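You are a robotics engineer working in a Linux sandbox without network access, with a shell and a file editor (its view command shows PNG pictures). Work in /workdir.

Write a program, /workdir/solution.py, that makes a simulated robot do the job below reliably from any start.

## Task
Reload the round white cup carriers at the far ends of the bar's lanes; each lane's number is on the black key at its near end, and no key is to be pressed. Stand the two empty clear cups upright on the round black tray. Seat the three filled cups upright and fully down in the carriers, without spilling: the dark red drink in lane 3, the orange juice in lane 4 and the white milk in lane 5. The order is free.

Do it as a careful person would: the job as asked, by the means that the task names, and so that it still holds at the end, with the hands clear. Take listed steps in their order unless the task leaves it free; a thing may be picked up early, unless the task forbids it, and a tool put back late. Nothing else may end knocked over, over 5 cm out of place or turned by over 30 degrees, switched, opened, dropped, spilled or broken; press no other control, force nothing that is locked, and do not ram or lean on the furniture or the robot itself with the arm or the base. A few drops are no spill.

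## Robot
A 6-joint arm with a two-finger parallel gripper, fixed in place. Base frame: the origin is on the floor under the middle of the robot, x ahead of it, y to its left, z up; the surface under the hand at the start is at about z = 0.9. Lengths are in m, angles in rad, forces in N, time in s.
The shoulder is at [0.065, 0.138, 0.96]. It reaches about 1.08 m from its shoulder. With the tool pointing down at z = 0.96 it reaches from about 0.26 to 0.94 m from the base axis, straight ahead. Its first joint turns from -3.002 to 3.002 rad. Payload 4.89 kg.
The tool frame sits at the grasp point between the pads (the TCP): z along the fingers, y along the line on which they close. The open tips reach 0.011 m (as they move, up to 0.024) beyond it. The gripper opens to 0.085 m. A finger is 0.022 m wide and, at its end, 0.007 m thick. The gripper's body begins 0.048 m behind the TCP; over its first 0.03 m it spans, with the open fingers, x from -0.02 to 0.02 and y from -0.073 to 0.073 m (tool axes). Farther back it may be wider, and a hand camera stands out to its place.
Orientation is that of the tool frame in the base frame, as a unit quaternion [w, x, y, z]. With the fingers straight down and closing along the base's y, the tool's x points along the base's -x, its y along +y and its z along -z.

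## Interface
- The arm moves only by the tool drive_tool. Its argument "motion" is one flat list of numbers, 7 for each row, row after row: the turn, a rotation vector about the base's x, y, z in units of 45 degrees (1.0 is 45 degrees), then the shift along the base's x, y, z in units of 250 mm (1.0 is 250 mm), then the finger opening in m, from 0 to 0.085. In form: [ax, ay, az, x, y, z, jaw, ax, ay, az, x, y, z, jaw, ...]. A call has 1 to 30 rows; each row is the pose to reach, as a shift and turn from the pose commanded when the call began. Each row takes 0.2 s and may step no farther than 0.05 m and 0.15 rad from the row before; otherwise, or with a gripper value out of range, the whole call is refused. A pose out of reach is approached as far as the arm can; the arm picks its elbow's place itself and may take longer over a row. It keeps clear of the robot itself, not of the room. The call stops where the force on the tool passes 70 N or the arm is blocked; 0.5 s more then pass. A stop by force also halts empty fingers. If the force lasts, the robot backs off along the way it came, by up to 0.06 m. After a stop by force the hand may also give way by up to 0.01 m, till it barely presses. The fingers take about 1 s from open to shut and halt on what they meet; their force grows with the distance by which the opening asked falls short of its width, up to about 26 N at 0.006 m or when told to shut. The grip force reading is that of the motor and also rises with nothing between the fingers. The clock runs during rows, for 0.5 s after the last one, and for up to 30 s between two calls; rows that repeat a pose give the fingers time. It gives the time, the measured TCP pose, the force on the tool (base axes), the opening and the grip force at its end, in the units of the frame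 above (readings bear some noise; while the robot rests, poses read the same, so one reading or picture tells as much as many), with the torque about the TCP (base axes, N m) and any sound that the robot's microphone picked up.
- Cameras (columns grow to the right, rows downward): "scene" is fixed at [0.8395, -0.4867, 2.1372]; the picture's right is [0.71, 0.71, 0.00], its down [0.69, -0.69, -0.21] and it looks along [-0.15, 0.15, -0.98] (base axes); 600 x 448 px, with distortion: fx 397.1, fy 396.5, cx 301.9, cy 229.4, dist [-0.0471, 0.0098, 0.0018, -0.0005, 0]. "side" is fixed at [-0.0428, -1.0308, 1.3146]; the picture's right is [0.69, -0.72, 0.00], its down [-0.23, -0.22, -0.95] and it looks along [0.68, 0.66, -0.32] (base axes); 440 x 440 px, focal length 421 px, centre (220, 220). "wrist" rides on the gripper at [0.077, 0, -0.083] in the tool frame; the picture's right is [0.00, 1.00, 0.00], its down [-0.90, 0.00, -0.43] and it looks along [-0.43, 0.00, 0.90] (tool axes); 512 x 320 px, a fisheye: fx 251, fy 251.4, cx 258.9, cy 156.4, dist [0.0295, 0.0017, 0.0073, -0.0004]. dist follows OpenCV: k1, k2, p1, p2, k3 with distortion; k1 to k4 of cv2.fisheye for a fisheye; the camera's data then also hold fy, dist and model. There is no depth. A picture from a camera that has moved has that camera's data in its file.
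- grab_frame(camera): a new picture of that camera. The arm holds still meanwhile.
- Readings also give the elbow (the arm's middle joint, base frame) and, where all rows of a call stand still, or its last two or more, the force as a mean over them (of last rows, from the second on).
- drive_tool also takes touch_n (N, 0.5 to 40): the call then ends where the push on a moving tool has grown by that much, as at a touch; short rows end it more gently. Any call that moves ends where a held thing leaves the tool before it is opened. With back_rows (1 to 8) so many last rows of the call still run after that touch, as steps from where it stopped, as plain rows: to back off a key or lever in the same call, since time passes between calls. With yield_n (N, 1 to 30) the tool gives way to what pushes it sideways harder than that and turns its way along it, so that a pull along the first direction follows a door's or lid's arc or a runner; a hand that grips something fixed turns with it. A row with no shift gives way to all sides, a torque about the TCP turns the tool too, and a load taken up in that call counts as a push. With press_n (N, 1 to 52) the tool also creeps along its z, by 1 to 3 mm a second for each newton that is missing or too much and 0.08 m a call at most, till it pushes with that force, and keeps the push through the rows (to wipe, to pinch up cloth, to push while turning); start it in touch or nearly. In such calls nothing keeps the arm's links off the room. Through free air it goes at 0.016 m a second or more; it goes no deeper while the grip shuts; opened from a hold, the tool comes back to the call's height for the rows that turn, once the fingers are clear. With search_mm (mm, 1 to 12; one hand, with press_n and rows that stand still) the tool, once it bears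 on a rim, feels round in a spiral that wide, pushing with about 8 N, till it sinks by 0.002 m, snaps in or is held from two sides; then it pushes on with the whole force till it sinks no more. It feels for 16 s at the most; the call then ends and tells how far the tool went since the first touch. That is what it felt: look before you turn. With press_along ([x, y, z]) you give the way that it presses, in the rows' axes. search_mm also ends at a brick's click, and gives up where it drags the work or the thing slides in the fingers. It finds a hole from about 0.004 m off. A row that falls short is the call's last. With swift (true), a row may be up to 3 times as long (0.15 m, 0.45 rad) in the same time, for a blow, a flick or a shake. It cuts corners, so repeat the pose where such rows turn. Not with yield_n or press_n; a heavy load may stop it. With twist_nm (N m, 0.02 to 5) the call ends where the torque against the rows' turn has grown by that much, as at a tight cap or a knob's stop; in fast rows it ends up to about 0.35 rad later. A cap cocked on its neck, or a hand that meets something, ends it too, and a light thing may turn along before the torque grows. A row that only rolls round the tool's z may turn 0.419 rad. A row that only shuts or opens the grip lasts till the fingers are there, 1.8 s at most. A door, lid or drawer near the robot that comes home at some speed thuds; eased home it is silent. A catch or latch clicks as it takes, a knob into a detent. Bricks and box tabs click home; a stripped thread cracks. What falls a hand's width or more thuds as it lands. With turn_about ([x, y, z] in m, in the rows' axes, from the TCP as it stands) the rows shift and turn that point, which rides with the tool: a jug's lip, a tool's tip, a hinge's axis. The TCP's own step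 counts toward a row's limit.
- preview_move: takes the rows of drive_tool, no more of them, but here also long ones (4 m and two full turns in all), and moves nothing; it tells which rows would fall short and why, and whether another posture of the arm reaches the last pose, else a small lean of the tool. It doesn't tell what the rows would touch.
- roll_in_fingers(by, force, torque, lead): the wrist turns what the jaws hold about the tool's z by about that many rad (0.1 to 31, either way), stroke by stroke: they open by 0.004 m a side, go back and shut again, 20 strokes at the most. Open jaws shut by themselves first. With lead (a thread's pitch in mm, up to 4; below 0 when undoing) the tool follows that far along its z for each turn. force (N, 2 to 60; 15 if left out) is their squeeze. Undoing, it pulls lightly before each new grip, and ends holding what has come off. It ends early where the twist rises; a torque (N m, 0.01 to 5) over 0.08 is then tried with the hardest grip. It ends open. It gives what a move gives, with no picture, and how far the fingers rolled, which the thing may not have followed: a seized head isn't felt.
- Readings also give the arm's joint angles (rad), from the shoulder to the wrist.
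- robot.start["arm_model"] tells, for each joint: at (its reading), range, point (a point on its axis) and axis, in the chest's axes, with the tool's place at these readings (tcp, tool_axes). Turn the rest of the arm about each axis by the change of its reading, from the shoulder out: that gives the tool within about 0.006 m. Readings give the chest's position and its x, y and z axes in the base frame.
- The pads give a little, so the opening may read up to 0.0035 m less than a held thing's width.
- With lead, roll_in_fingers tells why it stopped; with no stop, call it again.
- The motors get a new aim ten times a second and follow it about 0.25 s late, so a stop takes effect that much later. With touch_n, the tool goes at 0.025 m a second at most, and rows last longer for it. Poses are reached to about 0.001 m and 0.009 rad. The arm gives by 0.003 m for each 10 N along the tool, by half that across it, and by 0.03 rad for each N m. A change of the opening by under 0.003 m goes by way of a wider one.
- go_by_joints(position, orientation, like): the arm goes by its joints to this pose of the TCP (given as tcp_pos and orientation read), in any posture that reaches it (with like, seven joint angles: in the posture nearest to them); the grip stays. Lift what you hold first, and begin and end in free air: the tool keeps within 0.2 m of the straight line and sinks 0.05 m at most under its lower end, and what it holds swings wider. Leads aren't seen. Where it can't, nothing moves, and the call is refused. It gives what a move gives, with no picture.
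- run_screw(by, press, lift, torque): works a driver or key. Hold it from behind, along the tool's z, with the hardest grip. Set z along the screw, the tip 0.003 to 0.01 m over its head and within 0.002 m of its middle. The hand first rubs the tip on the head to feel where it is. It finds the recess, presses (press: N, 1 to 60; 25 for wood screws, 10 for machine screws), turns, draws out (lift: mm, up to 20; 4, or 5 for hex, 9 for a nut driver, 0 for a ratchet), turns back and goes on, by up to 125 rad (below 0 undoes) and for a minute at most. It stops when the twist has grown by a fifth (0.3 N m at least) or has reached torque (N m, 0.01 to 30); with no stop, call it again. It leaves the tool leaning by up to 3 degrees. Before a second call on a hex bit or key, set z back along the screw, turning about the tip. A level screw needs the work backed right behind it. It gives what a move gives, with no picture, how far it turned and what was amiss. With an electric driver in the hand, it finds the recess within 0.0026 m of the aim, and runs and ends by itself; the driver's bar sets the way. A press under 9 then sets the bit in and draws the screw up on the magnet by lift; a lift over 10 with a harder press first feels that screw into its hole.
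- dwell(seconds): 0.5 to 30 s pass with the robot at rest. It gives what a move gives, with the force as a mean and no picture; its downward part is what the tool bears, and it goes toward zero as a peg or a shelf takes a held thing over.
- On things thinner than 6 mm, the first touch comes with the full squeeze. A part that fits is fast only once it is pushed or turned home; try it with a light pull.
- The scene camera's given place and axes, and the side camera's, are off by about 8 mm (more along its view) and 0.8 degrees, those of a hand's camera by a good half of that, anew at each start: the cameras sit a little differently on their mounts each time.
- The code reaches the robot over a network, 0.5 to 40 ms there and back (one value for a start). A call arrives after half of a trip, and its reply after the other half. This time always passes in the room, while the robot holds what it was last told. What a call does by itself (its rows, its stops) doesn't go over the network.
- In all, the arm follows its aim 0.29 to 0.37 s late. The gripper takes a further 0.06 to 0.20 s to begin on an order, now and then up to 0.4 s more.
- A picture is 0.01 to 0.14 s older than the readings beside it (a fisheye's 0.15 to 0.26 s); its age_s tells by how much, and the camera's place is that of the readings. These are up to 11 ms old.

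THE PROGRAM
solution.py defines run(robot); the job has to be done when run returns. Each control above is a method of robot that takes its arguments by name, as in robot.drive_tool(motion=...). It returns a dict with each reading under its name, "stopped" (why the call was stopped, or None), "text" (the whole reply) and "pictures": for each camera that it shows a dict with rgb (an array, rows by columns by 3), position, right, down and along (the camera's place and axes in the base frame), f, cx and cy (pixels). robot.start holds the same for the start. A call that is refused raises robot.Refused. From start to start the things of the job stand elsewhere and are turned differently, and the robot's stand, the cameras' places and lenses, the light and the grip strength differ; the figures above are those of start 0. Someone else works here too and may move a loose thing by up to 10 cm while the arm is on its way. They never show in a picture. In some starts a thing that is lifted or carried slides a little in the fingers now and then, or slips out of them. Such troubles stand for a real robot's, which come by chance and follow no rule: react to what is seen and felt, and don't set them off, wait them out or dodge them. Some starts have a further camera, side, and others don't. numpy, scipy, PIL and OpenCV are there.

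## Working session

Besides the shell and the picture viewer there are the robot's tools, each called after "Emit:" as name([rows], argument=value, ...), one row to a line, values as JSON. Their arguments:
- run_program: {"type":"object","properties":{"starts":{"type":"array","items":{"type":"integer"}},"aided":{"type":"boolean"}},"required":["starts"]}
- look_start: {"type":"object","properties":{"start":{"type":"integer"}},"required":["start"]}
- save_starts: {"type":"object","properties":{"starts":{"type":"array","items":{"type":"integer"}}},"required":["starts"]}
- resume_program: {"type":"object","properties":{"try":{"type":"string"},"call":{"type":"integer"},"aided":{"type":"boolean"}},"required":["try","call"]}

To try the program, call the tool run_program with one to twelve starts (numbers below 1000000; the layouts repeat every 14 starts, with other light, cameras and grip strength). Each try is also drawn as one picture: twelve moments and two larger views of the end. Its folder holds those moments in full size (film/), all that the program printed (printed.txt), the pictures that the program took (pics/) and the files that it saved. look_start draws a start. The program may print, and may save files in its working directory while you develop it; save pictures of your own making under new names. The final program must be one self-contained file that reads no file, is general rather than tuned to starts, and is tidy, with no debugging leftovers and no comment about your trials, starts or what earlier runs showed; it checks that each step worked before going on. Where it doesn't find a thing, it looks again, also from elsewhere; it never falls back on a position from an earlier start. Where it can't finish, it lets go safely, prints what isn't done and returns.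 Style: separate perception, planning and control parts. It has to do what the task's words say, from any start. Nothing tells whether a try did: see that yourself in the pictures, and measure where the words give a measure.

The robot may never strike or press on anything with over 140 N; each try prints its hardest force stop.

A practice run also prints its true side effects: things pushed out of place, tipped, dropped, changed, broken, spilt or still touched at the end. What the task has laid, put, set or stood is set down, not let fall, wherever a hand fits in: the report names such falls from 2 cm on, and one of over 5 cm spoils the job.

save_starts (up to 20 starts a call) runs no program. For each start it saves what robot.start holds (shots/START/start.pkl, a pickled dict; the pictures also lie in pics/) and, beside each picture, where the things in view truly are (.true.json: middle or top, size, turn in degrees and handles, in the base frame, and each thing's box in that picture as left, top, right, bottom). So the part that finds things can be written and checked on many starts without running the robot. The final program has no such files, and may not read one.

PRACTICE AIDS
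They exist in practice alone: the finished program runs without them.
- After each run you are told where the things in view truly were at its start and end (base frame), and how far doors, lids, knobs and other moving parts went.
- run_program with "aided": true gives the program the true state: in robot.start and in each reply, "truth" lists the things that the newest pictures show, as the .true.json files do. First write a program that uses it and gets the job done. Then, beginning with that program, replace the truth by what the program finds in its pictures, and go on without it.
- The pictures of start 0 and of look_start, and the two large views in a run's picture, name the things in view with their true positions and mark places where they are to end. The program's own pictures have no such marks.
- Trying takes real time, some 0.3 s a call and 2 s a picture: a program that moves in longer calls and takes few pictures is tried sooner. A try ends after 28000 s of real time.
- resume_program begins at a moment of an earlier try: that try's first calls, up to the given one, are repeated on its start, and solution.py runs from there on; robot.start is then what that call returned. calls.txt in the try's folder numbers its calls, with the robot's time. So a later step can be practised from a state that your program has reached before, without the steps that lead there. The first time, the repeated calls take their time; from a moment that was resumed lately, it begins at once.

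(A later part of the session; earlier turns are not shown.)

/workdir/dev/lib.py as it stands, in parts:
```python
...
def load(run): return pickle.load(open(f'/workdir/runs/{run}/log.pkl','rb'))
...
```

Emit:
run_program(starts=[23,15,16,19,20,21,24,26,27], aided=true)

```text
start 23: the program ran to its end; ended at 462 s after 224 calls; force stops 0; side effects: none; picture: runs/016_start23/film.png
truly, at the start (base frame, m): plastic cup middle [0.955, 0.27, 0.937], turned -90.0 degrees; round tray middle [0.46, -0.226, 0.912], turned 176.0 degrees; plastic cup middle [0.962, 0.0, 0.937], turned -90.0 degrees; cup of red drink middle [0.809, -0.273, 0.941], turned 167.0 degrees; third lane cup seat top [0.945, 0.526, 0.896], turned -90.0 degrees; plastic cup middle [0.727, -0.442, 0.941], turned 170.0 degrees; fourth lane cup seat top [0.955, 0.27, 0.896], turned -90.0 degrees; plastic cup middle [0.937, -0.362, 0.941], turned 61.0 degrees; fifth lane cup seat top [0.962, 0.0, 0.896], turned -90.0 degrees; third lane key middle [0.295, 0.489, 0.904], slid to -0.0 (shut 0.0, open 0.003); fourth lane key middle [0.295, 0.205, 0.904], slid to -0.0 (shut 0.0, open 0.003)
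truly, at the end (base frame, m): plastic cup middle [0.491, -0.32, 0.945], turned -155.0 degrees; round tray middle [0.46, -0.226, 0.912], turned 176.0 degrees; plastic cup middle [0.554, -0.193, 0.945], turned -111.0 degrees; cup of red drink middle [0.944, 0.526, 0.937], turned -142.0 degrees; third lane cup seat top [0.945, 0.526, 0.896], turned -90.0 degrees; plastic cup middle [0.954, 0.269, 0.937], turned -141.0 degrees; fourth lane cup seat top [0.955, 0.27, 0.896], turned -90.0 degrees; plastic cup middle [0.961, 0.001, 0.937], turned 84.0 degrees; fifth lane cup seat top [0.962, 0.0, 0.896], turned -90.0 degrees; fifth lane key middle [0.295, -0.085, 0.904], slid to -0.0 (shut 0.0, open 0.003); bar power switch middle [0.258, -0.36, 0.756], turned to 90.0 degrees (shut 0.0, open 90.0)
truly, parts that move: third lane key slides from 0 (shut) to 3 (open) mm: -0 at the start, -0 to -0 on the way, -0 at the end; fourth lane key slides from 0 (shut) to 3 (open) mm: -0 at the start, -0 to -0 on the way, -0 at the end; fourth cup carrier slides from 0 (shut) to 599 (open) mm: 0 at the start, 0 to 0 on the way, 0 at the end; third cup carrier slides from 0 (shut) to 591 (open) mm: 0 at the start, 0 to 0 on the way, 0 at the end; fifth cup carrier slides from 0 (shut) to 605 (open) mm: 0 at the start, 0 to 0 on the way, 0 at the end; fifth lane key slides from 0 (shut) to 3 (open) mm: -0 at the start, -0 to -0 on the way, -0 at the end; bar power switch turns from 0 (shut) to 90 (open) degrees: 90 at the start, 90 to 90 on the way, 90 at the end; second cup carrier slides from 0 (shut) to 609 (open) mm: 0 at the start, 0 to 0 on the way, 0 at the end
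All cups are in place.

start 15: the program ran to its end; ended at 430 s after 212 calls; force stops 0; side effects: none; picture: runs/016_start15/film.png
truly, at the start (base frame, m): plastic cup middle [1.005, 0.02, 0.937], turned -90.0 degrees; round tray middle [0.465, -0.635, 0.912], turned 87.0 degrees; plastic cup middle [1.012, -0.25, 0.937], turned -90.0 degrees; cup of red drink middle [0.75, -0.339, 0.941], turned -90.0 degrees; third lane cup seat top [0.995, 0.276, 0.896], turned -90.0 degrees; plastic cup middle [0.816, -0.556, 0.941], turned -67.0 degrees; fourth lane cup seat top [1.005, 0.02, 0.896], turned -90.0 degrees; plastic cup middle [0.973, -0.509, 0.941], turned -158.0 degrees; fifth lane cup seat top [1.012, -0.25, 0.896], turned -90.0 degrees; fourth lane key middle [0.345, -0.045, 0.904], slid to -0.0 (shut 0.0, open 0.003); fifth lane key middle [0.345, -0.335, 0.904], slid to -0.0 (shut 0.0, open 0.003)
truly, at the end (base frame, m): plastic cup middle [0.397, -0.662, 0.945], turned -154.0 degrees; round tray middle [0.465, -0.635, 0.912], turned 87.0 degrees; plastic cup middle [0.503, -0.572, 0.945], turned -127.0 degrees; cup of red drink middle [0.993, 0.277, 0.937], turned -47.0 degrees; third lane cup seat top [0.995, 0.276, 0.896], turned -90.0 degrees; plastic cup middle [1.004, 0.02, 0.937], turned -30.0 degrees; fourth lane cup seat top [1.005, 0.02, 0.896], turned -90.0 degrees; plastic cup middle [1.011, -0.247, 0.937], turned -143.0 degrees; fifth lane cup seat top [1.012, -0.25, 0.896], turned -90.0 degrees; fifth lane key middle [0.345, -0.335, 0.904], slid to -0.0 (shut 0.0, open 0.003)
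truly, parts that move: fourth lane key slides from 0 (shut) to 3 (open) mm: -0 at the start, -0 to -0 on the way, -0 at the end; fifth lane key slides from 0 (shut) to 3 (open) mm: -0 at the start, -0 to -0 on the way, -0 at the end; third lane key slides from 0 (shut) to 3 (open) mm: -0 at the start, -0 to -0 on the way, -0 at the end; second lane key slides from 0 (shut) to 3 (open) mm: -0 at the start, -0 to -0 on the way, -0 at the end; third cup carrier slides from 0 (shut) to 591 (open) mm: 0 at the start, 0 to 0 on the way, 0 at the end; fourth cup carrier slides from 0 (shut) to 599 (open) mm: 0 at the start, 0 to 0 on the way, 0 at the end; fifth cup carrier slides from 0 (shut) to 605 (open) mm: 0 at the start, 0 to 0 on the way, 0 at the end; second cup carrier slides from 0 (shut) to 609 (open) mm: 0 at the start, 0 to 0 on the way, 0 at the end
All cups are in place.

start 16: the program ran to its end; ended at 437 s after 214 calls; force stops 0; side effects: none; picture: runs/016_start16/film.png
truly, at the start (base frame, m): plastic cup middle [1.005, 0.12, 0.937], turned -90.0 degrees; round tray middle [0.45, -0.57, 0.912], turned -90.0 degrees; plastic cup middle [1.012, -0.15, 0.937], turned -90.0 degrees; cup of red drink middle [0.69, -0.445, 0.941], turned 104.0 degrees; third lane cup seat top [0.995, 0.376, 0.896], turned -90.0 degrees; plastic cup middle [0.748, -0.599, 0.941], turned 41.0 degrees; fourth lane cup seat top [1.005, 0.12, 0.896], turned -90.0 degrees; plastic cup middle [0.969, -0.48, 0.941], turned -46.0 degrees; fifth lane cup seat top [1.012, -0.15, 0.896], turned -90.0 degrees; fifth lane key middle [0.345, -0.235, 0.904], slid to -0.0 (shut 0.0, open 0.003)
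truly, at the end (base frame, m): plastic cup middle [0.399, -0.599, 0.945], turned -158.0 degrees; round tray middle [0.45, -0.57, 0.912], turned -90.0 degrees; plastic cup middle [0.483, -0.507, 0.945], turned -131.0 degrees; cup of red drink middle [0.994, 0.376, 0.937], turned 162.0 degrees; third lane cup seat top [0.995, 0.376, 0.896], turned -90.0 degrees; plastic cup middle [1.003, 0.12, 0.937], turned 90.0 degrees; fourth lane cup seat top [1.005, 0.12, 0.896], turned -90.0 degrees; plastic cup middle [1.01, -0.149, 0.937], turned -26.0 degrees; fifth lane cup seat top [1.012, -0.15, 0.896], turned -90.0 degrees; fifth lane key middle [0.345, -0.235, 0.904], slid to -0.0 (shut 0.0, open 0.003)
truly, parts that move: fifth lane key slides from 0 (shut) to 3 (open) mm: -0 at the start, -0 to -0 on the way, -0 at the end; third lane key slides from 0 (shut) to 3 (open) mm: -0 at the start, -0 to -0 on the way, -0 at the end; fourth lane key slides from 0 (shut) to 3 (open) mm: -0 at the start, -0 to -0 on the way, -0 at the end; second lane key slides from 0 (shut) to 3 (open) mm: -0 at the start, -0 to -0 on the way, -0 at the end; third cup carrier slides from 0 (shut) to 591 (open) mm: 0 at the start, 0 to 0 on the way, 0 at the end; fourth cup carrier slides from 0 (shut) to 599 (open) mm: 0 at the start, 0 to 0 on the way, 0 at the end; fifth cup carrier slides from 0 (shut) to 605 (open) mm: 0 at the start, 0 to 0 on the way, 0 at the end; second cup carrier slides from 0 (shut) to 609 (open) mm: 0 at the start, 0 to 0 on the way, 0 at the end
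All cups are in place.

start 19: the program ran to its end; ended at 582 s after 271 calls; force stops 0; side effects: none; picture: runs/016_start19/film.png
truly, at the start (base frame, m): plastic cup middle [1.005, 0.22, 0.937], turned -90.0 degrees; round tray middle [0.46, -0.654, 0.912], turned 71.0 degrees; plastic cup middle [1.012, -0.05, 0.937], turned -90.0 degrees; cup of red drink middle [0.988, -0.376, 0.941], turned -35.0 degrees; third lane cup seat top [0.995, 0.476, 0.896], turned -90.0 degrees; plastic cup middle [0.783, -0.582, 0.941], turned -129.0 degrees; fourth lane cup seat top [1.005, 0.22, 0.896], turned -90.0 degrees; plastic cup middle [0.862, -0.379, 0.941], turned 84.0 degrees; fifth lane cup seat top [1.012, -0.05, 0.896], turned -90.0 degrees; fifth lane key middle [0.345, -0.135, 0.904], slid to -0.0 (shut 0.0, open 0.003)
truly, at the end (base frame, m): plastic cup middle [0.5, -0.603, 0.945], turned -156.0 degrees; round tray middle [0.46, -0.654, 0.912], turned 71.0 degrees; plastic cup middle [0.41, -0.673, 0.945], turned 117.0 degrees; cup of red drink middle [0.994, 0.476, 0.937], turned 13.0 degrees; third lane cup seat top [0.995, 0.476, 0.896], turned -90.0 degrees; plastic cup middle [1.006, 0.221, 0.937], turned -78.0 degrees; fourth lane cup seat top [1.005, 0.22, 0.896], turned -90.0 degrees; plastic cup middle [1.012, -0.049, 0.937], turned 107.0 degrees; fifth lane cup seat top [1.012, -0.05, 0.896], turned -90.0 degrees
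truly, parts that move: fifth lane key slides from 0 (shut) to 3 (open) mm: -0 at the start, -0 to -0 on the way, -0 at the end; fourth lane key slides from 0 (shut) to 3 (open) mm: -0 at the start, -0 to -0 on the way, -0 at the end; third lane key slides from 0 (shut) to 3 (open) mm: -0 at the start, -0 to -0 on the way, -0 at the end; fourth cup carrier slides from 0 (shut) to 599 (open) mm: 0 at the start, 0 to 0 on the way, 0 at the end; fifth cup carrier slides from 0 (shut) to 605 (open) mm: 0 at the start, 0 to 0 on the way, 0 at the end; second lane key slides from 0 (shut) to 3 (open) mm: -0 at the start, -0 to -0 on the way, -0 at the end; third cup carrier slides from 0 (shut) to 591 (open) mm: 0 at the start, 0 to 0 on the way, 0 at the end; second cup carrier slides from 0 (shut) to 609 (open) mm: 0 at the start, 0 to 0 on the way, 0 at the end
first empty cup: a cup slipped out of the fingers
All cups are in place.

start 20: the program ran to its end; ended at 448 s after 215 calls; force stops 0; side effects: none; picture: runs/016_start20/film.png
truly, at the start (base frame, m): plastic cup middle [1.005, 0.22, 0.937], turned -90.0 degrees; round tray middle [0.44, -0.435, 0.912], turned 173.0 degrees; plastic cup middle [1.012, -0.05, 0.937], turned -90.0 degrees; cup of red drink middle [0.904, -0.47, 0.941], turned -85.0 degrees; third lane cup seat top [0.995, 0.476, 0.896], turned -90.0 degrees; plastic cup middle [0.729, -0.497, 0.941], turned 135.0 degrees; fourth lane cup seat top [1.005, 0.22, 0.896], turned -90.0 degrees; plastic cup middle [0.879, -0.331, 0.941], turned 22.0 degrees; fifth lane cup seat top [1.012, -0.05, 0.896], turned -90.0 degrees; fourth lane key middle [0.345, 0.155, 0.904], slid to -0.0 (shut 0.0, open 0.003); third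 lane key middle [0.345, 0.439, 0.904], slid to -0.0 (shut 0.0, open 0.003)
truly, at the end (base frame, m): plastic cup middle [0.396, -0.489, 0.945], turned -158.0 degrees; round tray middle [0.44, -0.435, 0.912], turned 173.0 degrees; plastic cup middle [0.511, -0.419, 0.945], turned -129.0 degrees; cup of red drink middle [0.995, 0.477, 0.937], turned -28.0 degrees; third lane cup seat top [0.995, 0.476, 0.896], turned -90.0 degrees; plastic cup middle [1.005, 0.22, 0.937], turned -174.0 degrees; fourth lane cup seat top [1.005, 0.22, 0.896], turned -90.0 degrees; plastic cup middle [1.011, -0.05, 0.937], turned 41.0 degrees; fifth lane cup seat top [1.012, -0.05, 0.896], turned -90.0 degrees; bar power switch middle [0.308, -0.41, 0.756], turned to 90.0 degrees (shut 0.0, open 90.0); fifth lane key middle [0.345, -0.135, 0.904], slid to -0.0 (shut 0.0, open 0.003)
truly, parts that move: fourth lane key slides from 0 (shut) to 3 (open) mm: -0 at the start, -0 to -0 on the way, -0 at the end; third lane key slides from 0 (shut) to 3 (open) mm: -0 at the start, -0 to -0 on the way, -0 at the end; fourth cup carrier slides from 0 (shut) to 599 (open) mm: 0 at the start, 0 to 0 on the way, 0 at the end; fifth cup carrier slides from 0 (shut) to 605 (open) mm: 0 at the start, 0 to 0 on the way, 0 at the end; fifth lane key slides from 0 (shut) to 3 (open) mm: -0 at the start, -0 to -0 on the way, -0 at the end; bar power switch turns from 0 (shut) to 90 (open) degrees: 90 at the start, 90 to 90 on the way, 90 at the end; second lane key slides from 0 (shut) to 3 (open) mm: -0 at the start, -0 to -0 on the way, -0 at the end; third cup carrier slides from 0 (shut) to 591 (open) mm: 0 at the start, 0 to 0 on the way, 0 at the end
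All cups are in place.

start 21: the program ran to its end; ended at 1 s after 2 calls; force stops 0; side effects: none; picture: runs/016_start21/film.png
truly, at the start (base frame, m): plastic cup middle [1.005, 0.02, 0.937], turned -90.0 degrees; round tray middle [0.475, -0.564, 0.912], turned -19.0 degrees; plastic cup middle [1.012, -0.25, 0.937], turned -90.0 degrees; cup of red drink middle [0.75, -0.423, 0.941], turned -90.0 degrees; third lane cup seat top [0.995, 0.276, 0.896], turned -90.0 degrees; plastic cup middle [0.768, -0.69, 0.941], turned 21.0 degrees; fourth lane cup seat top [1.005, 0.02, 0.896], turned -90.0 degrees; plastic cup middle [0.938, -0.483, 0.941], turned 47.0 degrees; fifth lane cup seat top [1.012, -0.25, 0.896], turned -90.0 degrees; fifth lane key middle [0.345, -0.335, 0.904], slid to -0.0 (shut 0.0, open 0.003)
truly, at the end (base frame, m): plastic cup middle [1.005, 0.02, 0.937], turned -90.0 degrees; round tray middle [0.475, -0.564, 0.912], turned -19.0 degrees; plastic cup middle [1.012, -0.25, 0.937], turned -90.0 degrees; cup of red drink middle [0.75, -0.423, 0.941], turned -90.0 degrees; third lane cup seat top [0.995, 0.276, 0.896], turned -90.0 degrees; plastic cup middle [0.768, -0.69, 0.941], turned 21.0 degrees; fourth lane cup seat top [1.005, 0.02, 0.896], turned -90.0 degrees; plastic cup middle [0.938, -0.483, 0.941], turned 47.0 degrees; fifth lane cup seat top [1.012, -0.25, 0.896], turned -90.0 degrees; fifth lane key middle [0.345, -0.335, 0.904], slid to -0.0 (shut 0.0, open 0.003)
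truly, parts that move: fifth lane key slides from 0 (shut) to 3 (open) mm: -0 at the start, -0 to -0 on the way, -0 at the end
Stopped: row 1 steps farther than a row can; nothing moved
Not done: first empty cup, second empty cup, red drink, orange juice, milk

start 24: the program ran to its end; ended at 449 s after 218 calls; force stops 0; side effects: none; picture: runs/016_start24/film.png
truly, at the start (base frame, m): plastic cup middle [1.005, 0.22, 0.937], turned -90.0 degrees; round tray middle [0.515, -0.772, 0.912], turned -180.0 degrees; plastic cup middle [1.012, -0.05, 0.937], turned -90.0 degrees; cup of red drink middle [0.88, -0.293, 0.941], turned 48.0 degrees; third lane cup seat top [0.995, 0.476, 0.896], turned -90.0 degrees; plastic cup middle [0.828, -0.588, 0.941], turned 177.0 degrees; fourth lane cup seat top [1.005, 0.22, 0.896], turned -90.0 degrees; plastic cup middle [0.876, -0.437, 0.941], turned 87.0 degrees; fifth lane cup seat top [1.012, -0.05, 0.896], turned -90.0 degrees; fifth lane key middle [0.345, -0.135, 0.904], slid to -0.0 (shut 0.0, open 0.003); fourth lane key middle [0.345, 0.155, 0.904], slid to -0.0 (shut 0.0, open 0.003)
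truly, at the end (base frame, m): plastic cup middle [0.578, -0.722, 0.945], turned -156.0 degrees; round tray middle [0.515, -0.772, 0.912], turned -180.0 degrees; plastic cup middle [0.449, -0.794, 0.945], turned -151.0 degrees; cup of red drink middle [0.994, 0.475, 0.937], turned 95.0 degrees; third lane cup seat top [0.995, 0.476, 0.896], turned -90.0 degrees; plastic cup middle [1.004, 0.22, 0.937], turned -132.0 degrees; fourth lane cup seat top [1.005, 0.22, 0.896], turned -90.0 degrees; plastic cup middle [1.011, -0.049, 0.937], turned 112.0 degrees; fifth lane cup seat top [1.012, -0.05, 0.896], turned -90.0 degrees
truly, parts that move: fifth lane key slides from 0 (shut) to 3 (open) mm: -0 at the start, -0 to -0 on the way, -0 at the end; fourth lane key slides from 0 (shut) to 3 (open) mm: -0 at the start, -0 to -0 on the way, -0 at the end; third lane key slides from 0 (shut) to 3 (open) mm: -0 at the start, -0 to -0 on the way, -0 at the end; third cup carrier slides from 0 (shut) to 591 (open) mm: 0 at the start, 0 to 0 on the way, 0 at the end; fourth cup carrier slides from 0 (shut) to 599 (open) mm: 0 at the start, 0 to 0 on the way, 0 at the end; fifth cup carrier slides from 0 (shut) to 605 (open) mm: 0 at the start, 0 to 0 on the way, 0 at the end; second lane key slides from 0 (shut) to 3 (open) mm: -0 at the start, -0 to -0 on the way, -0 at the end; second cup carrier slides from 0 (shut) to 609 (open) mm: 0 at the start, 0 to 0 on the way, 0 at the end
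All cups are in place.

start 26: the program ran to its end; ended at 645 s after 292 calls; force stops 0; side effects: none; picture: runs/016_start26/film.png
truly, at the start (base frame, m): plastic cup middle [1.005, 0.22, 0.937], turned -90.0 degrees; round tray middle [0.436, -0.435, 0.912], turned -6.0 degrees; plastic cup middle [1.012, -0.05, 0.937], turned -90.0 degrees; cup of red drink middle [0.804, -0.279, 0.941], turned 85.0 degrees; third lane cup seat top [0.995, 0.476, 0.896], turned -90.0 degrees; plastic cup middle [0.932, -0.437, 0.941], turned -17.0 degrees; fourth lane cup seat top [1.005, 0.22, 0.896], turned -90.0 degrees; plastic cup middle [0.98, -0.304, 0.941], turned -99.0 degrees; fifth lane cup seat top [1.012, -0.05, 0.896], turned -90.0 degrees; fourth lane key middle [0.345, 0.155, 0.904], slid to -0.0 (shut 0.0, open 0.003); third lane key middle [0.345, 0.439, 0.904], slid to -0.0 (shut 0.0, open 0.003)
truly, at the end (base frame, m): plastic cup middle [0.418, -0.497, 0.945], turned -156.0 degrees; round tray middle [0.436, -0.435, 0.912], turned -6.0 degrees; plastic cup middle [0.507, -0.405, 0.945], turned -175.0 degrees; cup of red drink middle [0.994, 0.477, 0.937], turned 137.0 degrees; third lane cup seat top [0.995, 0.476, 0.896], turned -90.0 degrees; plastic cup middle [1.004, 0.222, 0.937], turned 18.0 degrees; fourth lane cup seat top [1.005, 0.22, 0.896], turned -90.0 degrees; plastic cup middle [1.012, -0.049, 0.937], turned -84.0 degrees; fifth lane cup seat top [1.012, -0.05, 0.896], turned -90.0 degrees; bar power switch middle [0.308, -0.41, 0.756], turned to 90.0 degrees (shut 0.0, open 90.0); fifth lane key middle [0.345, -0.135, 0.904], slid to -0.0 (shut 0.0, open 0.003)
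truly, parts that move: fourth lane key slides from 0 (shut) to 3 (open) mm: -0 at the start, -0 to -0 on the way, -0 at the end; third lane key slides from 0 (shut) to 3 (open) mm: -0 at the start, -0 to -0 on the way, -0 at the end; third cup carrier slides from 0 (shut) to 591 (open) mm: 0 at the start, 0 to 0 on the way, 0 at the end; fourth cup carrier slides from 0 (shut) to 599 (open) mm: 0 at the start, 0 to 0 on the way, 0 at the end; fifth cup carrier slides from 0 (shut) to 605 (open) mm: 0 at the start, 0 to 0 on the way, 0 at the end; fifth lane key slides from 0 (shut) to 3 (open) mm: -0 at the start, -0 to -0 on the way, -0 at the end; bar power switch turns from 0 (shut) to 90 (open) degrees: 90 at the start, 90 to 90 on the way, 90 at the end; second cup carrier slides from 0 (shut) to 609 (open) mm: 0 at the start, 0 to 0 on the way, 0 at the end
first empty cup: a cup slipped out of the fingers
first empty cup: a cup slipped out of the fingers
first empty cup: a cup slipped out of the fingers
All cups are in place.

start 27: the program ran to its end; ended at 970 s after 485 calls; force stops 0; side effects: cup spare broken; picture: runs/016_start27/film.png
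truly, at the start (base frame, m): plastic cup middle [1.005, 0.22, 0.937], turned -90.0 degrees; round tray middle [0.437, -0.562, 0.912], turned 90.0 degrees; plastic cup middle [1.012, -0.05, 0.937], turned -90.0 degrees; cup of red drink middle [0.689, -0.401, 0.941], turned -129.0 degrees; third lane cup seat top [0.995, 0.476, 0.896], turned -90.0 degrees; plastic cup middle [0.769, -0.562, 0.941], turned 82.0 degrees; fourth lane cup seat top [1.005, 0.22, 0.896], turned -90.0 degrees; plastic cup middle [0.979, -0.388, 0.941], turned 111.0 degrees; fifth lane cup seat top [1.012, -0.05, 0.896], turned -90.0 degrees; fifth lane key middle [0.345, -0.135, 0.904], slid to -0.0 (shut 0.0, open 0.003); fourth lane key middle [0.345, 0.155, 0.904], slid to -0.0 (shut 0.0, open 0.003)
truly, at the end (base frame, m): plastic cup middle [0.483, -0.493, 0.945], turned -153.0 degrees; round tray middle [0.437, -0.562, 0.912], turned 90.0 degrees; plastic cup middle [0.378, -0.583, 0.945], turned -148.0 degrees; cup of red drink middle [0.994, 0.476, 0.937], turned -70.0 degrees; third lane cup seat top [0.995, 0.476, 0.896], turned -90.0 degrees; plastic cup middle [1.003, 0.22, 0.937], turned 134.0 degrees; fourth lane cup seat top [1.005, 0.22, 0.896], turned -90.0 degrees; plastic cup middle [1.011, -0.051, 0.937], turned 131.0 degrees; fifth lane cup seat top [1.012, -0.05, 0.896], turned -90.0 degrees; fifth lane key middle [0.345, -0.135, 0.904], slid to -0.0 (shut 0.0, open 0.003)
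truly, parts that move: fifth lane key slides from 0 (shut) to 3 (open) mm: -0 at the start, -0 to -0 on the way, -0 at the end; fourth lane key slides from 0 (shut) to 3 (open) mm: -0 at the start, -0 to -0 on the way, -0 at the end; third lane key slides from 0 (shut) to 3 (open) mm: -0 at the start, -0 to -0 on the way, -0 at the end; fourth cup carrier slides from 0 (shut) to 599 (open) mm: 0 at the start, 0 to 0 on the way, 0 at the end; fifth cup carrier slides from 0 (shut) to 605 (open) mm: 0 at the start, 0 to 0 on the way, 0 at the end; second lane key slides from 0 (shut) to 3 (open) mm: -0 at the start, -0 to -0 on the way, -0 at the end; third cup carrier slides from 0 (shut) to 591 (open) mm: 0 at the start, 0 to 0 on the way, 0 at the end; second cup carrier slides from 0 (shut) to 609 (open) mm: 0 at the start, 0 to 0 on the way, 0 at the end
Not done: milk
```

```bash
cd /workdir; python3 - <<'E'
import pickle
st,log=pickle.load(open('runs/016_start21/log.pkl','rb')); print(st['tcp_pos'],st['orientation'],st['joint angles'])
import glob
for s in range(14):
    st=pickle.load(open(f'shots/{s}/start.pkl','rb')); print(s,st['tcp_pos'],st['orientation'],st['joint angles'][0])
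E
cat runs/016_start21/calls.txt | cut -c1-300; sed -n '14,200p' runs/016_start27/trace.txt | cut -c1-190
```

```text
[0.2754, -0.3856, 1.2659] [0.0, 0.0, 1.0, 0.0] [-1.368, -0.119, 0.0, 1.361, 1.244, 1.571, -1.368]
0 [0.577, 0.1151, 1.1881] [0.0, 0.0, 1.0, 0.0] -0.037
1 [0.5537, -0.0875, 1.2175] [0.0, 0.0, 1.0, 0.0] -0.445
2 [0.4409, 0.194, 1.2668] [0.0, 0.0, 1.0, 0.0] 0.152
3 [0.4697, 0.0422, 1.2394] [0.0, 0.0, 1.0, 0.0] -0.229
4 [0.5454, 0.1292, 1.1931] [0.0, 0.0, 1.0, 0.0] -0.009
5 [0.36, -0.3981, 1.2036] [0.0, 0.0, 1.0, 0.0] -1.197
6 [0.3208, -0.4131, 1.2309] [0.0, 0.0, 1.0, 0.0] -1.285
7 [0.3846, 0.1995, 1.1673] [0.001, 0.0, 1.0, 0.0] 0.192
8 [0.5484, -0.1164, 1.1749] [0.0, 0.0, 1.0, 0.0] -0.504
9 [0.4457, 0.1618, 1.2595] [0.0, 0.0, 1.0, 0.0] 0.072
10 [0.2946, -0.3717, 1.2269] [0.0, 0.0, 1.0, 0.0] -1.318
11 [0.4937, 0.1677, 1.2123] [0.0, 0.0, 1.0, 0.0] 0.077
12 [0.4167, 0.2275, 1.2594] [0.001, 0.0, 1.0, 0.0] 0.246
13 [0.4297, 0.2012, 1.2631] [0.0, 0.0, 1.0, 0.001] 0.175
1 1.3 s drive_tool
101.5 15 note_cups [0.57] orange juice [ 0.7693 -0.5617  0.8982] lean 0.0@0 err [ 0.3  0.3 -1.8] true tilt 0
104.2 16 note_cups [0.42] red drink [ 0.6894 -0.4008  0.8982] lean 0.0@0 err [ 0.4  0.2 -1.8] true tilt 0
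114.8 17 fit_carrier check_goal [0.9934 0.4752 0.896 ] 0.79
114.8 17 check_goal [0.04] 
125.5 18 spot_again [0.45, 0.44, 0.2, 0.03] red drink [ 0.6899 -0.4012  0.898 ] lean 0.0@0 err [ 0.9 -0.2 -2. ] true tilt 0
128.7 19 refit red drink [ 0.6895 -0.4012  0.8998] lean 0.0@0 err [ 0.5 -0.2 -0.2] true tilt 0 s 0.59
132.8 20 refit red drink [ 0.6892 -0.4015  0.9   ] lean 0.0@0 err [ 0.2 -0.5 -0. ] true tilt 0 s 0.72
138.0 20 STOP call 62 stopped in row 3: the held thing left the tool; th [] [0.6855, -0.4007, 0.9572] [0.6, 0.0, 0.2] 4.4
154.0 21 cup_in_hand red drink [0.9767 0.4665 1.0076] lean 0.7@-65 err [-0.1  0.  -0.5] true tilt 0 s 0.77 dent 0.053
157.6 22 cup_in_hand red drink [0.9838 0.4698 0.9312] lean 0.0@118 err [-0.2 -0.2  0.2] true tilt 1 s 0.68 dent 0.053
160.3 23 cup_in_hand red drink [0.9932 0.4753 0.9136] lean 0.5@-18 err [-1.4  0.2 -0.4] true tilt 0 s 0.57 dent 0.053
165.5 24 cup_in_hand red drink [0.9939 0.4757 0.8959] lean 0.4@-173 err [-0.3 -0.4 -0.1] true tilt 1 s 0.66 dent 0.053
173.3 27 let_go red drink [0.9936 0.4755 0.8957] lean 0.3@-38 err [-0.2 -0.6 -0.3] true tilt 0 s 0.66
185.9 28 find_tray check_tray [ 0.44   -0.5551  0.904 ]
191.8 29 spot_again [0.43, 0.43, 0.03, 0.05, 0.06] None [ 1.0104 -0.0494  0.8964] lean 0.0@0 err [-1.6  0.6  0.4] true tilt 0
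195.2 30 refit None [ 1.011  -0.0501  0.896 ] lean 0.0@0 err [-1.  -0.1  0. ] true tilt 0 s 0.31
199.1 31 refit None [ 1.0115 -0.0503  0.896 ] lean 0.0@0 err [-0.5 -0.3 -0. ] true tilt 0 s 0.58
216.3 32 cup_in_hand None [ 0.3637 -0.5789  1.0056] lean 0.4@-95 err [ 0.7 -0.1 -0.4] true tilt 1 s 0.96 dent 0.041
216.3 32 find_tray check_tray [ 0.45   -0.5601  0.904 ]
221.4 33 cup_in_hand None [ 0.3794 -0.584   0.9394] lean 0.1@144 err [ 0.3  0.  -0.6] true tilt 1 s 0.89 dent 0.041
224.8 34 cup_in_hand None [ 0.3791 -0.5852  0.9227] lean 1.1@155 err [ 0.4  0.1 -0.4] true tilt 1 s 0.86 dent 0.041
229.9 35 cup_in_hand None [ 0.3791 -0.5828  0.9044] lean 0.7@-24 err [ 0.5  0.  -0.7] true tilt 1 s 0.76 dent 0.041
238.0 38 let_go None [ 0.3787 -0.5827  0.9041] lean 0.3@-89 err [0.7 0.1 0.1] true tilt 0 s 1.12
247.6 39 fit_carrier check_goal [ 1.0107 -0.0498  0.896 ] 0.81
247.6 39 check_goal [0.06] 
253.1 40 spot_again [0.62, 0.62] milk [ 0.9789 -0.3876  0.8987] lean 0.0@0 err [-0.1  0.4 -1.3] true tilt 0
256.1 41 refit milk [ 0.9794 -0.3884  0.899 ] lean 0.0@0 err [ 0.4 -0.4 -1. ] true tilt 0 s 0.58
260.2 42 refit milk [ 0.9789 -0.3879  0.9   ] lean 0.0@0 err [-0.1  0.1 -0. ] true tilt 0 s 0.75
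263.9 42 STOP call 125 stopped in row 3: the held thing left the tool; th [] [0.9764, -0.3879, 0.9582] [-0.1, -0.2, -0.2] 0.1
267.0 42 STOP call 127 stopped in row 3: the held thing left the tool; th ['heard: crack'] [0.976, -0.3878, 0.9578] [0.0, 1.2, -0.6] 0.5
270.4 42 STOP call 129 stopped in row 3: the held thing left the tool; th [] [0.9755, -0.3877, 0.9571] [0.1, 0.0, -0.4] 3.3
281.4 43 cup_in_hand milk [ 1.0122 -0.0505  1.0075] lean 2.4@-3 err [-0.1  0.4  0.4] true tilt 4 s 0.69 dent 0.142
285.0 44 cup_in_hand milk [ 1.0108 -0.0498  0.9309] lean 0.4@27 err [0.1 0.3 0.9] true tilt 2 s 0.64 dent 0.142
288.1 45 cup_in_hand milk [ 1.0108 -0.0502  0.914 ] lean 0.5@-145 err [ 0.5 -0.4  0. ] true tilt 2 s 0.60 dent 0.142
293.7 46 cup_in_hand milk [ 1.0106 -0.0504  0.8966] lean 1.3@69 err [-0.1 -0.6  0.6] true tilt 2 s 0.59 dent 0.142
301.6 49 let_go milk [ 1.0175 -0.0393  0.8955] lean 9.1@-136 err [ 1.8  5.1 -1. ] true tilt 0 s 0.26
301.6 49 let_go milk [ 1.006  -0.0626  0.8944] lean 12.4@73 err [-2.5 -5.2 -2.5] true tilt 0 s 0.18
313.9 50 spot_again [0.28, 0.28, 0.03, 0.05, 0.05] milk [ 1.0092 -0.0453  0.8953] lean 0.0@0 err [-1.8  3.7 -0.7] true tilt 0
317.2 51 refit milk [ 1.0122 -0.0458  0.8922] lean 0.0@0 err [ 1.2  3.2 -3.8] true tilt 0 s 0.36
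321.3 52 refit milk [ 1.0106 -0.0461  0.895 ] lean 0.0@0 err [-0.4  2.9 -1. ] true tilt 0 s 0.32
328.7 52 STOP call 159 stopped in row 3: the held thing left the tool; th [] [1.0075, -0.0461, 0.9533] [0.1, 0.3, 0.2] 0.1
333.1 52 STOP call 161 stopped in row 3: the held thing left the tool; th [] [1.0071, -0.0464, 0.9522] [-0.2, -0.1, 0.6] 0.1
340.8 53 cup_in_hand milk [ 1.0072 -0.0491  0.9293] lean 3.4@-8 err [ 0.6 -0.4  0.2] true tilt 6 s 0.49 dent 0.175
343.6 54 cup_in_hand milk [ 1.0103 -0.049   0.9137] lean 0.3@-22 err [-0.5 -0.1 -0.3] true tilt 2 s 0.45 dent 0.175
348.8 55 cup_in_hand milk [ 1.0125 -0.0504  0.8962] lean 0.9@163 err [-0.1 -0.2  0.2] true tilt 1 s 0.47 dent 0.175
356.5 58 let_go milk [ 1.0033 -0.0577  0.8946] lean 14.5@50 err [-1.1  0.2 -2.7] true tilt 0 s 0.36
356.5 58 let_go milk [ 1.0094 -0.0506  0.8947] lean 2.7@21 err [ 0.2  0.1 -1.3] true tilt 0 s 0.14
369.8 59 spot_again [0.26, 0.26, 0.05, 0.03, 0.02] milk [ 1.0101 -0.0485  0.8951] lean 0.0@0 err [-0.9  1.5 -0.9] true tilt 0
373.3 60 refit milk [ 1.0135 -0.046   0.8903] lean 0.0@0 err [ 2.5  4.  -5.7] true tilt 0 s 0.35
377.3 61 refit milk [ 1.0104 -0.0458  0.898 ] lean 0.0@0 err [-0.6  4.2  2. ] true tilt 0 s 0.34
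386.9 61 STOP call 189 stopped in row 3: the held thing left the tool; th [] [1.0073, -0.046, 0.9551] [-0.5, 1.4, -0.1] 2.1
393.7 62 cup_in_hand milk [ 1.0141 -0.0499  0.9294] lean 2.0@-178 err [0.6 0.1 0.4] true tilt 0 s 0.60 dent 0.185
397.0 63 cup_in_hand milk [ 1.011  -0.0491  0.9131] lean 0.3@-63 err [ 0.1 -0.3  0.1] true tilt 2 s 0.65 dent 0.185
402.9 64 cup_in_hand milk [ 1.0105 -0.0498  0.8958] lean 0.4@-11 err [-0.2  0.1 -0.2] true tilt 1 s 0.60 dent 0.185
411.2 67 let_go milk [ 1.0093 -0.0512  0.8966] lean 5.5@83 err [-1.2  2.7  0.4] true tilt 0 s 0.23
411.2 67 let_go milk [ 1.0089 -0.0526  0.8971] lean 5.7@90 err [-2.1  1.5  0.9] true tilt 0 s 0.21
427.7 68 spot_again [0.28, 0.28, 0.05, 0.03, 0.04] milk [ 1.0077 -0.0446  0.8964] lean 0.0@0 err [-3.3  5.4  0.4] true tilt 0
431.2 69 refit milk [ 1.0076 -0.0436  0.9   ] lean 0.0@0 err [-3.4  6.4  4. ] true tilt 0 s 0.26
435.3 70 refit milk [ 1.0095 -0.0457  0.896 ] lean 0.0@0 err [-1.5  4.3  0. ] true tilt 0 s 0.32
448.7 71 cup_in_hand milk [ 1.013  -0.049   0.9294] lean 0.7@175 err [-0.5  0.  -0.6] true tilt 0 s 0.55 dent 0.185
452.1 72 cup_in_hand milk [ 1.0097 -0.0489  0.9147] lean 1.0@-27 err [ 0.4 -0.2 -0.3] true tilt 1 s 0.66 dent 0.185
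457.3 73 cup_in_hand milk [ 1.0115 -0.0498  0.8956] lean 0.8@175 err [ 0.   0.2 -0.4] true tilt 0 s 0.64 dent 0.185
465.8 76 let_go milk [ 1.0106 -0.0502  0.8976] lean 5.3@94 err [-0.7  3.6  1.4] true tilt 0 s 0.30
465.8 76 let_go milk [ 1.008  -0.05    0.8978] lean 5.1@82 err [-2.5  3.6  1.6] true tilt 0 s 0.25
476.9 77 spot_again [0.23, 0.25, 0.03, 0.11, 0.04] milk [ 1.0096 -0.0439  0.8964] lean 0.0@0 err [-1.4  6.1  0.4] true tilt 0
480.1 78 refit milk [ 1.0066 -0.0491  0.9002] lean 0.0@0 err [-4.4  0.9  4.2] true tilt 0 s 0.27
484.2 79 refit milk [ 1.0095 -0.0455  0.8982] lean 0.0@0 err [-1.5  4.5  2.2] true tilt 0 s 0.34
498.3 80 cup_in_hand milk [ 1.0132 -0.0501  0.9283] lean 1.1@180 err [ 0.4 -0.1  0.3] true tilt 0 s 0.51 dent 0.178
501.1 81 cup_in_hand milk [ 1.0103 -0.0499  0.9134] lean 0.4@92 err [0.3 0.4 0.4] true tilt 1 s 0.63 dent 0.178
506.2 82 cup_in_hand milk [ 1.0128 -0.0494  0.896 ] lean 1.0@-142 err [ 0.2  0.1 -0. ] true tilt 1 s 0.51 dent 0.178
514.9 85 let_go milk [ 1.0181 -0.0347  0.8926] lean 10.8@-117 err [ 3.6  8.5 -4.1] true tilt 0 s 0.29
514.9 85 let_go milk [ 1.0075 -0.0486  0.8945] lean 5.2@33 err [-0.4  3.4 -1.7] true tilt 0 s 0.20
526.1 86 spot_again [0.22, 0.22, 0.06, 0.03, 0.03] milk [ 1.0108 -0.0496  0.8958] lean 0.0@0 err [-0.2  0.4 -0.2] true tilt 0
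529.2 87 refit milk [ 1.0067 -0.0547  0.8929] lean 0.0@0 err [-4.3 -4.7 -3.1] true tilt 0 s 0.27
533.1 88 refit milk [ 1.0118 -0.0549  0.897 ] lean 0.0@0 err [ 0.8 -4.9  1. ] true tilt 0 s 0.24
546.4 89 cup_in_hand milk [ 1.0136 -0.0497  0.9289] lean 1.5@-160 err [-0.3 -0.1 -0.1] true tilt 0 s 0.57 dent 0.185
549.1 90 cup_in_hand milk [ 1.0113 -0.0494  0.9142] lean 0.1@179 err [0.2 0.6 0.2] true tilt 1 s 0.65 dent 0.185
554.4 91 cup_in_hand milk [ 1.0095 -0.0501  0.8957] lean 0.8@48 err [-0.1  0.3 -0.3] true tilt 1 s 0.60 dent 0.185
562.0 94 let_go milk [ 1.0133 -0.0444  0.8987] lean 4.2@-179 err [0.4 5.6 2.6] true tilt 0 s 0.22
562.0 94 let_go milk [ 1.0047 -0.0492  0.8979] lean 5.6@53 err [-2.8  4.   1.7] true tilt 0 s 0.24
573.6 95 spot_again [0.25, 0.27, 0.02, 0.11, 0.06] milk [ 1.0089 -0.0478  0.8938] lean 0.0@0 err [-1.1  2.2 -2.2] true tilt 0
576.8 96 refit milk [ 1.0097 -0.0443  0.8946] lean 0.0@0 err [-0.3  5.7 -1.4] true tilt 0 s 0.27
580.7 97 refit milk [ 1.0145 -0.049   0.9032] lean 0.0@0 err [4.5 1.  7.2] true tilt 0 s 0.31
589.6 97 STOP call 298 stopped in row 3: the held thing left the tool; th [] [1.0114, -0.05, 0.9618] [-1.1, -0.2, 0.9] 5.3
596.4 98 cup_in_hand milk [ 1.0063 -0.0494  0.9208] lean 1.8@-48 err [ 0.2  0.6 -1.2] true tilt 0 s 0.42 dent 0.170
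596.4 98 cup_in_hand milk [ 1.0062 -0.0503  0.9208] lean 1.4@-21 err [ 0.1  0.4 -1.2] true tilt 0 s 0.39 dent 0.170
602.0 99 cup_in_hand milk [ 1.0111 -0.0503  0.9135] lean 1.4@123 err [-0.4 -0.5 -1.6] true tilt 2 s 0.51 dent 0.170
608.2 100 cup_in_hand milk [ 1.0105 -0.0487  0.8944] lean 1.5@-66 err [-0.1  0.3 -1.7] true tilt 0 s 0.41 dent 0.170
608.2 100 cup_in_hand milk [ 1.0105 -0.0487  0.8944] lean 1.5@-66 err [-0.1  0.3 -1.7] true tilt 0 s 0.41 dent 0.170
621.0 103 let_go milk [ 1.011  -0.0483  0.8968] lean 2.2@101 err [-0.3  3.3  0.7] true tilt 0 s 0.28
621.0 103 let_go milk [ 1.0175 -0.0339  0.8968] lean 13.3@-120 err [ 1.8  7.9 -0.3] true tilt 0 s 0.23
633.6 104 spot_again [0.22, 0.24, 0.07, 0.12, 0.04] milk [ 1.0117 -0.044   0.8948] lean 0.0@0 err [ 0.7  6.  -1.2] true tilt 0
636.5 105 refit milk [ 1.0093 -0.0436  0.8998] lean 0.0@0 err [-1.7  6.4  3.8] true tilt 0 s 0.25
640.5 106 refit milk [ 1.0093 -0.0439  0.9   ] lean 0.0@0 err [-1.7  6.1  4. ] true tilt 0 s 0.26
647.7 106 STOP call 325 stopped in row 3: the held thing left the tool; th [] [1.0066, -0.0436, 0.9576] [0.5, -0.9, 0.1] 2.2
654.5 107 cup_in_hand milk [ 1.0142 -0.0485  0.9274] lean 1.6@-156 err [0.2 0.1 0.4] true tilt 0 s 0.57 dent 0.182
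657.5 108 cup_in_hand milk [ 1.0105 -0.0498  0.9135] lean 0.2@-93 err [ 0.5  0.1 -0.5] true tilt 2 s 0.57 dent 0.182
662.7 109 cup_in_hand milk [ 1.0103 -0.0489  0.8984] lean 3.4@-8 err [0.7 0.8 0.3] true tilt 6 s 0.60 dent 0.185
670.6 112 let_go milk [ 1.0085 -0.0404  0.8984] lean 6.7@-38 err [0.3 6.7 0.1] true tilt 6 s 0.19
670.6 112 let_go milk [ 1.0057 -0.0525  0.8997] lean 9.2@44 err [-1.6  2.   1.2] true tilt 6 s 0.19
681.0 113 spot_again [0.26, 0.26, 0.04, 0.04, 0.04] milk [ 1.0149 -0.0435  0.8949] lean 0.0@0 err [ 2.9  6.5 -3.1] true tilt 6
684.4 114 refit milk [ 1.0115 -0.0466  0.8976] lean 0.0@0 err [-0.5  3.4 -0.4] true tilt 6 s 0.26
688.4 115 refit milk [ 1.0147 -0.0448  0.8948] lean 0.0@0 err [ 2.7  5.2 -3.2] true tilt 6 s 0.30
702.4 116 cup_in_hand milk [ 1.0051 -0.055   0.9344] lean 4.9@50 err [ 0.4 -0.3  0.2] true tilt 7 s 0.54 dent 0.182
705.2 117 cup_in_hand milk [ 1.0116 -0.0489  0.9148] lean 0.4@-130 err [ 0.4 -0.1 -0.2] true tilt 2 s 0.56 dent 0.182
710.4 118 cup_in_hand milk [ 1.0111 -0.0495  0.8963] lean 0.5@-127 err [-0.1  0.2  0.3] true tilt 1 s 0.55 dent 0.182
718.4 121 let_go milk [ 1.0093 -0.041   0.898 ] lean 4.4@-89 err [-1.6  5.9  1.8] true tilt 0 s 0.24
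718.4 121 let_go milk [ 1.0076 -0.0446  0.8972] lean 2.3@24 err [-1.9  6.1  1.2] true tilt 0 s 0.19
729.0 122 spot_again [0.24, 0.25, 0.07, 0.1, 0.03] milk [ 1.0088 -0.0443  0.896 ] lean 0.0@0 err [-2.2  5.7  0. ] true tilt 0
732.1 123 refit milk [ 1.0065 -0.0488  0.8998] lean 0.0@0 err [-4.5  1.2  3.8] true tilt 0 s 0.25
736.3 124 refit milk [ 1.0092 -0.0454  0.8975] lean 0.0@0 err [-1.8  4.6  1.5] true tilt 0 s 0.32
745.0 124 STOP call 380 stopped in row 3: the held thing left the tool; th [] [1.0062, -0.0447, 0.9549] [-0.1, -0.9, 0.7] 2.8
752.3 125 cup_in_hand milk [ 1.0137 -0.0482  0.9294] lean 1.4@-148 err [-0.2  0.2  0.4] true tilt 1 s 0.61 dent 0.186
755.5 126 cup_in_hand milk [ 1.0103 -0.049   0.9137] lean 1.0@-25 err [-0.  -0.3 -0.3] true tilt 2 s 0.67 dent 0.186
760.9 127 cup_in_hand milk [ 1.0107 -0.0511  0.8955] lean 0.5@110 err [-0.4  0.3 -0.5] true tilt 0 s 0.64 dent 0.186
768.8 130 let_go milk [ 1.0072 -0.0519  0.8988] lean 6.6@70 err [-2.2  3.5  2.5] true tilt 0 s 0.21
768.8 130 let_go milk [ 1.0109 -0.0555  0.8951] lean 8.0@96 err [-0.7  1.1 -1.3] true tilt 0 s 0.22
787.2 131 find_tray check_tray [ 0.44   -0.5601  0.904 ]
795.7 132 spot_again [0.37, 0.37, 0.09, 0.04, 0.04] None [1.0047 0.2205 0.8944] lean 0.0@0 err [-0.3  0.5 -1.6] true tilt 0
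799.1 133 refit None [1.0041 0.2196 0.8958] lean 0.0@0 err [-0.9 -0.4 -0.2] true tilt 0 s 0.34
803.0 134 refit None [1.0044 0.2193 0.896 ] lean 0.0@0 err [-0.6 -0.7 -0. ] true tilt 0 s 0.50
822.0 135 cup_in_hand None [ 0.4842 -0.4931  1.006 ] lean 0.4@-21 err [-0.5 -0.2 -0. ] true tilt 1 s 0.73 dent 0.054
822.0 135 find_tray check_tray [ 0.445  -0.5651  0.904 ]
825.4 136 cup_in_hand None [ 0.485  -0.493   0.9386] lean 1.5@-161 err [ 0.  -0.4 -0.4] true tilt 1 s 0.76 dent 0.054
828.3 137 cup_in_hand None [ 0.4831 -0.4929  0.9225] lean 0.6@-23 err [ 0.5 -0.1 -0.5] true tilt 0 s 0.89 dent 0.054
833.9 138 cup_in_hand None [ 0.483  -0.4936  0.904 ] lean 0.9@9 err [-0.4 -0.5 -0. ] true tilt 0 s 0.94 dent 0.054
842.0 141 let_go None [ 0.4829 -0.4927  0.9042] lean 0.5@-70 err [-0.  -0.   0.2] true tilt 0 s 1.28
853.8 142 fit_carrier check_goal [1.0034 0.2195 0.896 ] 0.82
853.8 142 check_goal [0.08] 
861.8 143 spot_again [0.53, 0.52, 0.27] orange juice [ 0.7699 -0.5615  0.8982] lean 0.0@0 err [ 0.9  0.5 -1.8] true tilt 0
865.1 144 refit orange juice [ 0.7695 -0.5621  0.899 ] lean 0.0@0 err [ 0.5 -0.1 -1. ] true tilt 0 s 0.59
869.1 145 refit orange juice [ 0.769  -0.5621  0.9002] lean 0.0@0 err [-0.  -0.1  0.2] true tilt 0 s 0.73
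886.0 146 cup_in_hand orange juice [1.0029 0.2211 1.0055] lean 1.6@-69 err [-0.7 -0.  -0.5] true tilt 0 s 0.64 dent 0.051
889.9 147 cup_in_hand orange juice [1.0042 0.2189 0.931 ] lean 0.9@116 err [-1.1 -0.5 -0. ] true tilt 2 s 0.80 dent 0.051
892.7 148 cup_in_hand orange juice [1.0041 0.2189 0.914 ] lean 0.7@155 err [-0.4  0.1  0. ] true tilt 1 s 0.75 dent 0.051
897.8 149 cup_in_hand orange juice [1.0027 0.2196 0.8961] lean 0.3@-71 err [-0.3 -0.5  0.1] true tilt 1 s 0.71 dent 0.051
905.5 152 let_go orange juice [1.0033 0.219  0.8959] lean 0.8@161 err [-0.2 -0.8 -0.1] true tilt 0 s 0.58
910.0 153 spot_again [0.51, 0.51, 0.13, 0.05, 0.02] red drink [0.9933 0.4755 0.8958] lean 0.0@0 err [-0.7 -0.5 -0.2] true tilt 0
913.3 154 spot_again [0.43, 0.43, 0.02, 0.03, 0.1] orange juice [1.0019 0.2195 0.8953] lean 0.0@0 err [-1.1 -0.5 -0.7] true tilt 0
920.2 155 find_tray check_tray [ 0.44   -0.5601  0.904 ]
920.2 155 spot_again [1.08, 0.91, 1.09, 0.06, 0.11] None [ 0.483  -0.4924  0.9032] lean 0.0@0 err [ 0.   0.6 -0.8] true tilt 0 | None [ 0.3787 -0.5819  0.9036] lean 0.0@0 err [ 0.7  1.1 -0.4
922.8 156 find_tray check_tray [ 0.435  -0.5651  0.904 ]
922.8 156 spot_again [0.13, 0.9, 0.76, 0.16, 0.05] None [ 0.3795 -0.5832  0.9023] lean 0.0@0 err [ 1.5 -0.2 -1.7] true tilt 0 | None [ 0.4835 -0.4919  0.904 ] lean 0.0@0 err [ 0.5  1.1 -0. ]
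933.7 157 spot_again [0.5, 0.5, 0.15, 0.04, 0.02] red drink [0.9939 0.4753 0.8953] lean 0.0@0 err [-0.1 -0.7 -0.7] true tilt 0
937.0 158 spot_again [0.38, 0.37, 0.02, 0.04, 0.11] orange juice [1.0018 0.2192 0.8953] lean 0.0@0 err [-1.2 -0.8 -0.7] true tilt 0
944.0 159 find_tray check_tray [ 0.44   -0.5551  0.904 ]
944.0 159 spot_again [1.03, 0.91, 1.0, 0.13, 0.06] None [ 0.4824 -0.4927  0.904 ] lean 0.0@0 err [-0.6  0.3 -0. ] true tilt 0 | None [ 0.3771 -0.5821  0.9028] lean 0.0@0 err [-0.9  0.9 -1.2]
946.5 160 find_tray check_tray [ 0.435  -0.5601  0.904 ]
946.5 160 spot_again [0.9, 0.9, 0.6, 0.13, 0.05] None [ 0.379  -0.5826  0.9036] lean 0.0@0 err [ 1.   0.4 -0.4] true tilt 0 | None [ 0.4858 -0.4922  0.9009] lean 0.0@0 err [ 2.8  0.8 -3.1] t
957.4 161 spot_again [0.5, 0.5, 0.07, 0.14, 0.03] red drink [0.9938 0.4752 0.8956] lean 0.0@0 err [-0.2 -0.8 -0.4] true tilt 0
960.7 162 spot_again [0.42, 0.42, 0.1, 0.04, 0.02] orange juice [1.0022 0.2196 0.8953] lean 0.0@0 err [-0.8 -0.4 -0.7] true tilt 0
967.7 163 find_tray check_tray [ 0.44   -0.5551  0.904 ]
967.7 163 spot_again [0.97, 0.95, 0.91, 0.1, 0.09] None [ 0.4827 -0.4924  0.9038] lean 0.0@0 err [-0.3  0.6 -0.2] true tilt 0 | None [ 0.3782 -0.5821  0.9032] lean 0.0@0 err [ 0.2  0.9 -0.8]
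970.2 164 find_tray check_tray [ 0.435  -0.5551  0.904 ]
970.2 164 spot_again [0.92, 0.97, 0.65, 0.12, 0.04] None [ 0.3789 -0.5824  0.9034] lean 0.0@0 err [ 0.9  0.6 -0.6] true tilt 0 | None [ 0.4844 -0.4921  0.9024] lean 0.0@0 err [ 1.4  0.9 -1.6
970.2 164 END real 2041 cpu 224
```

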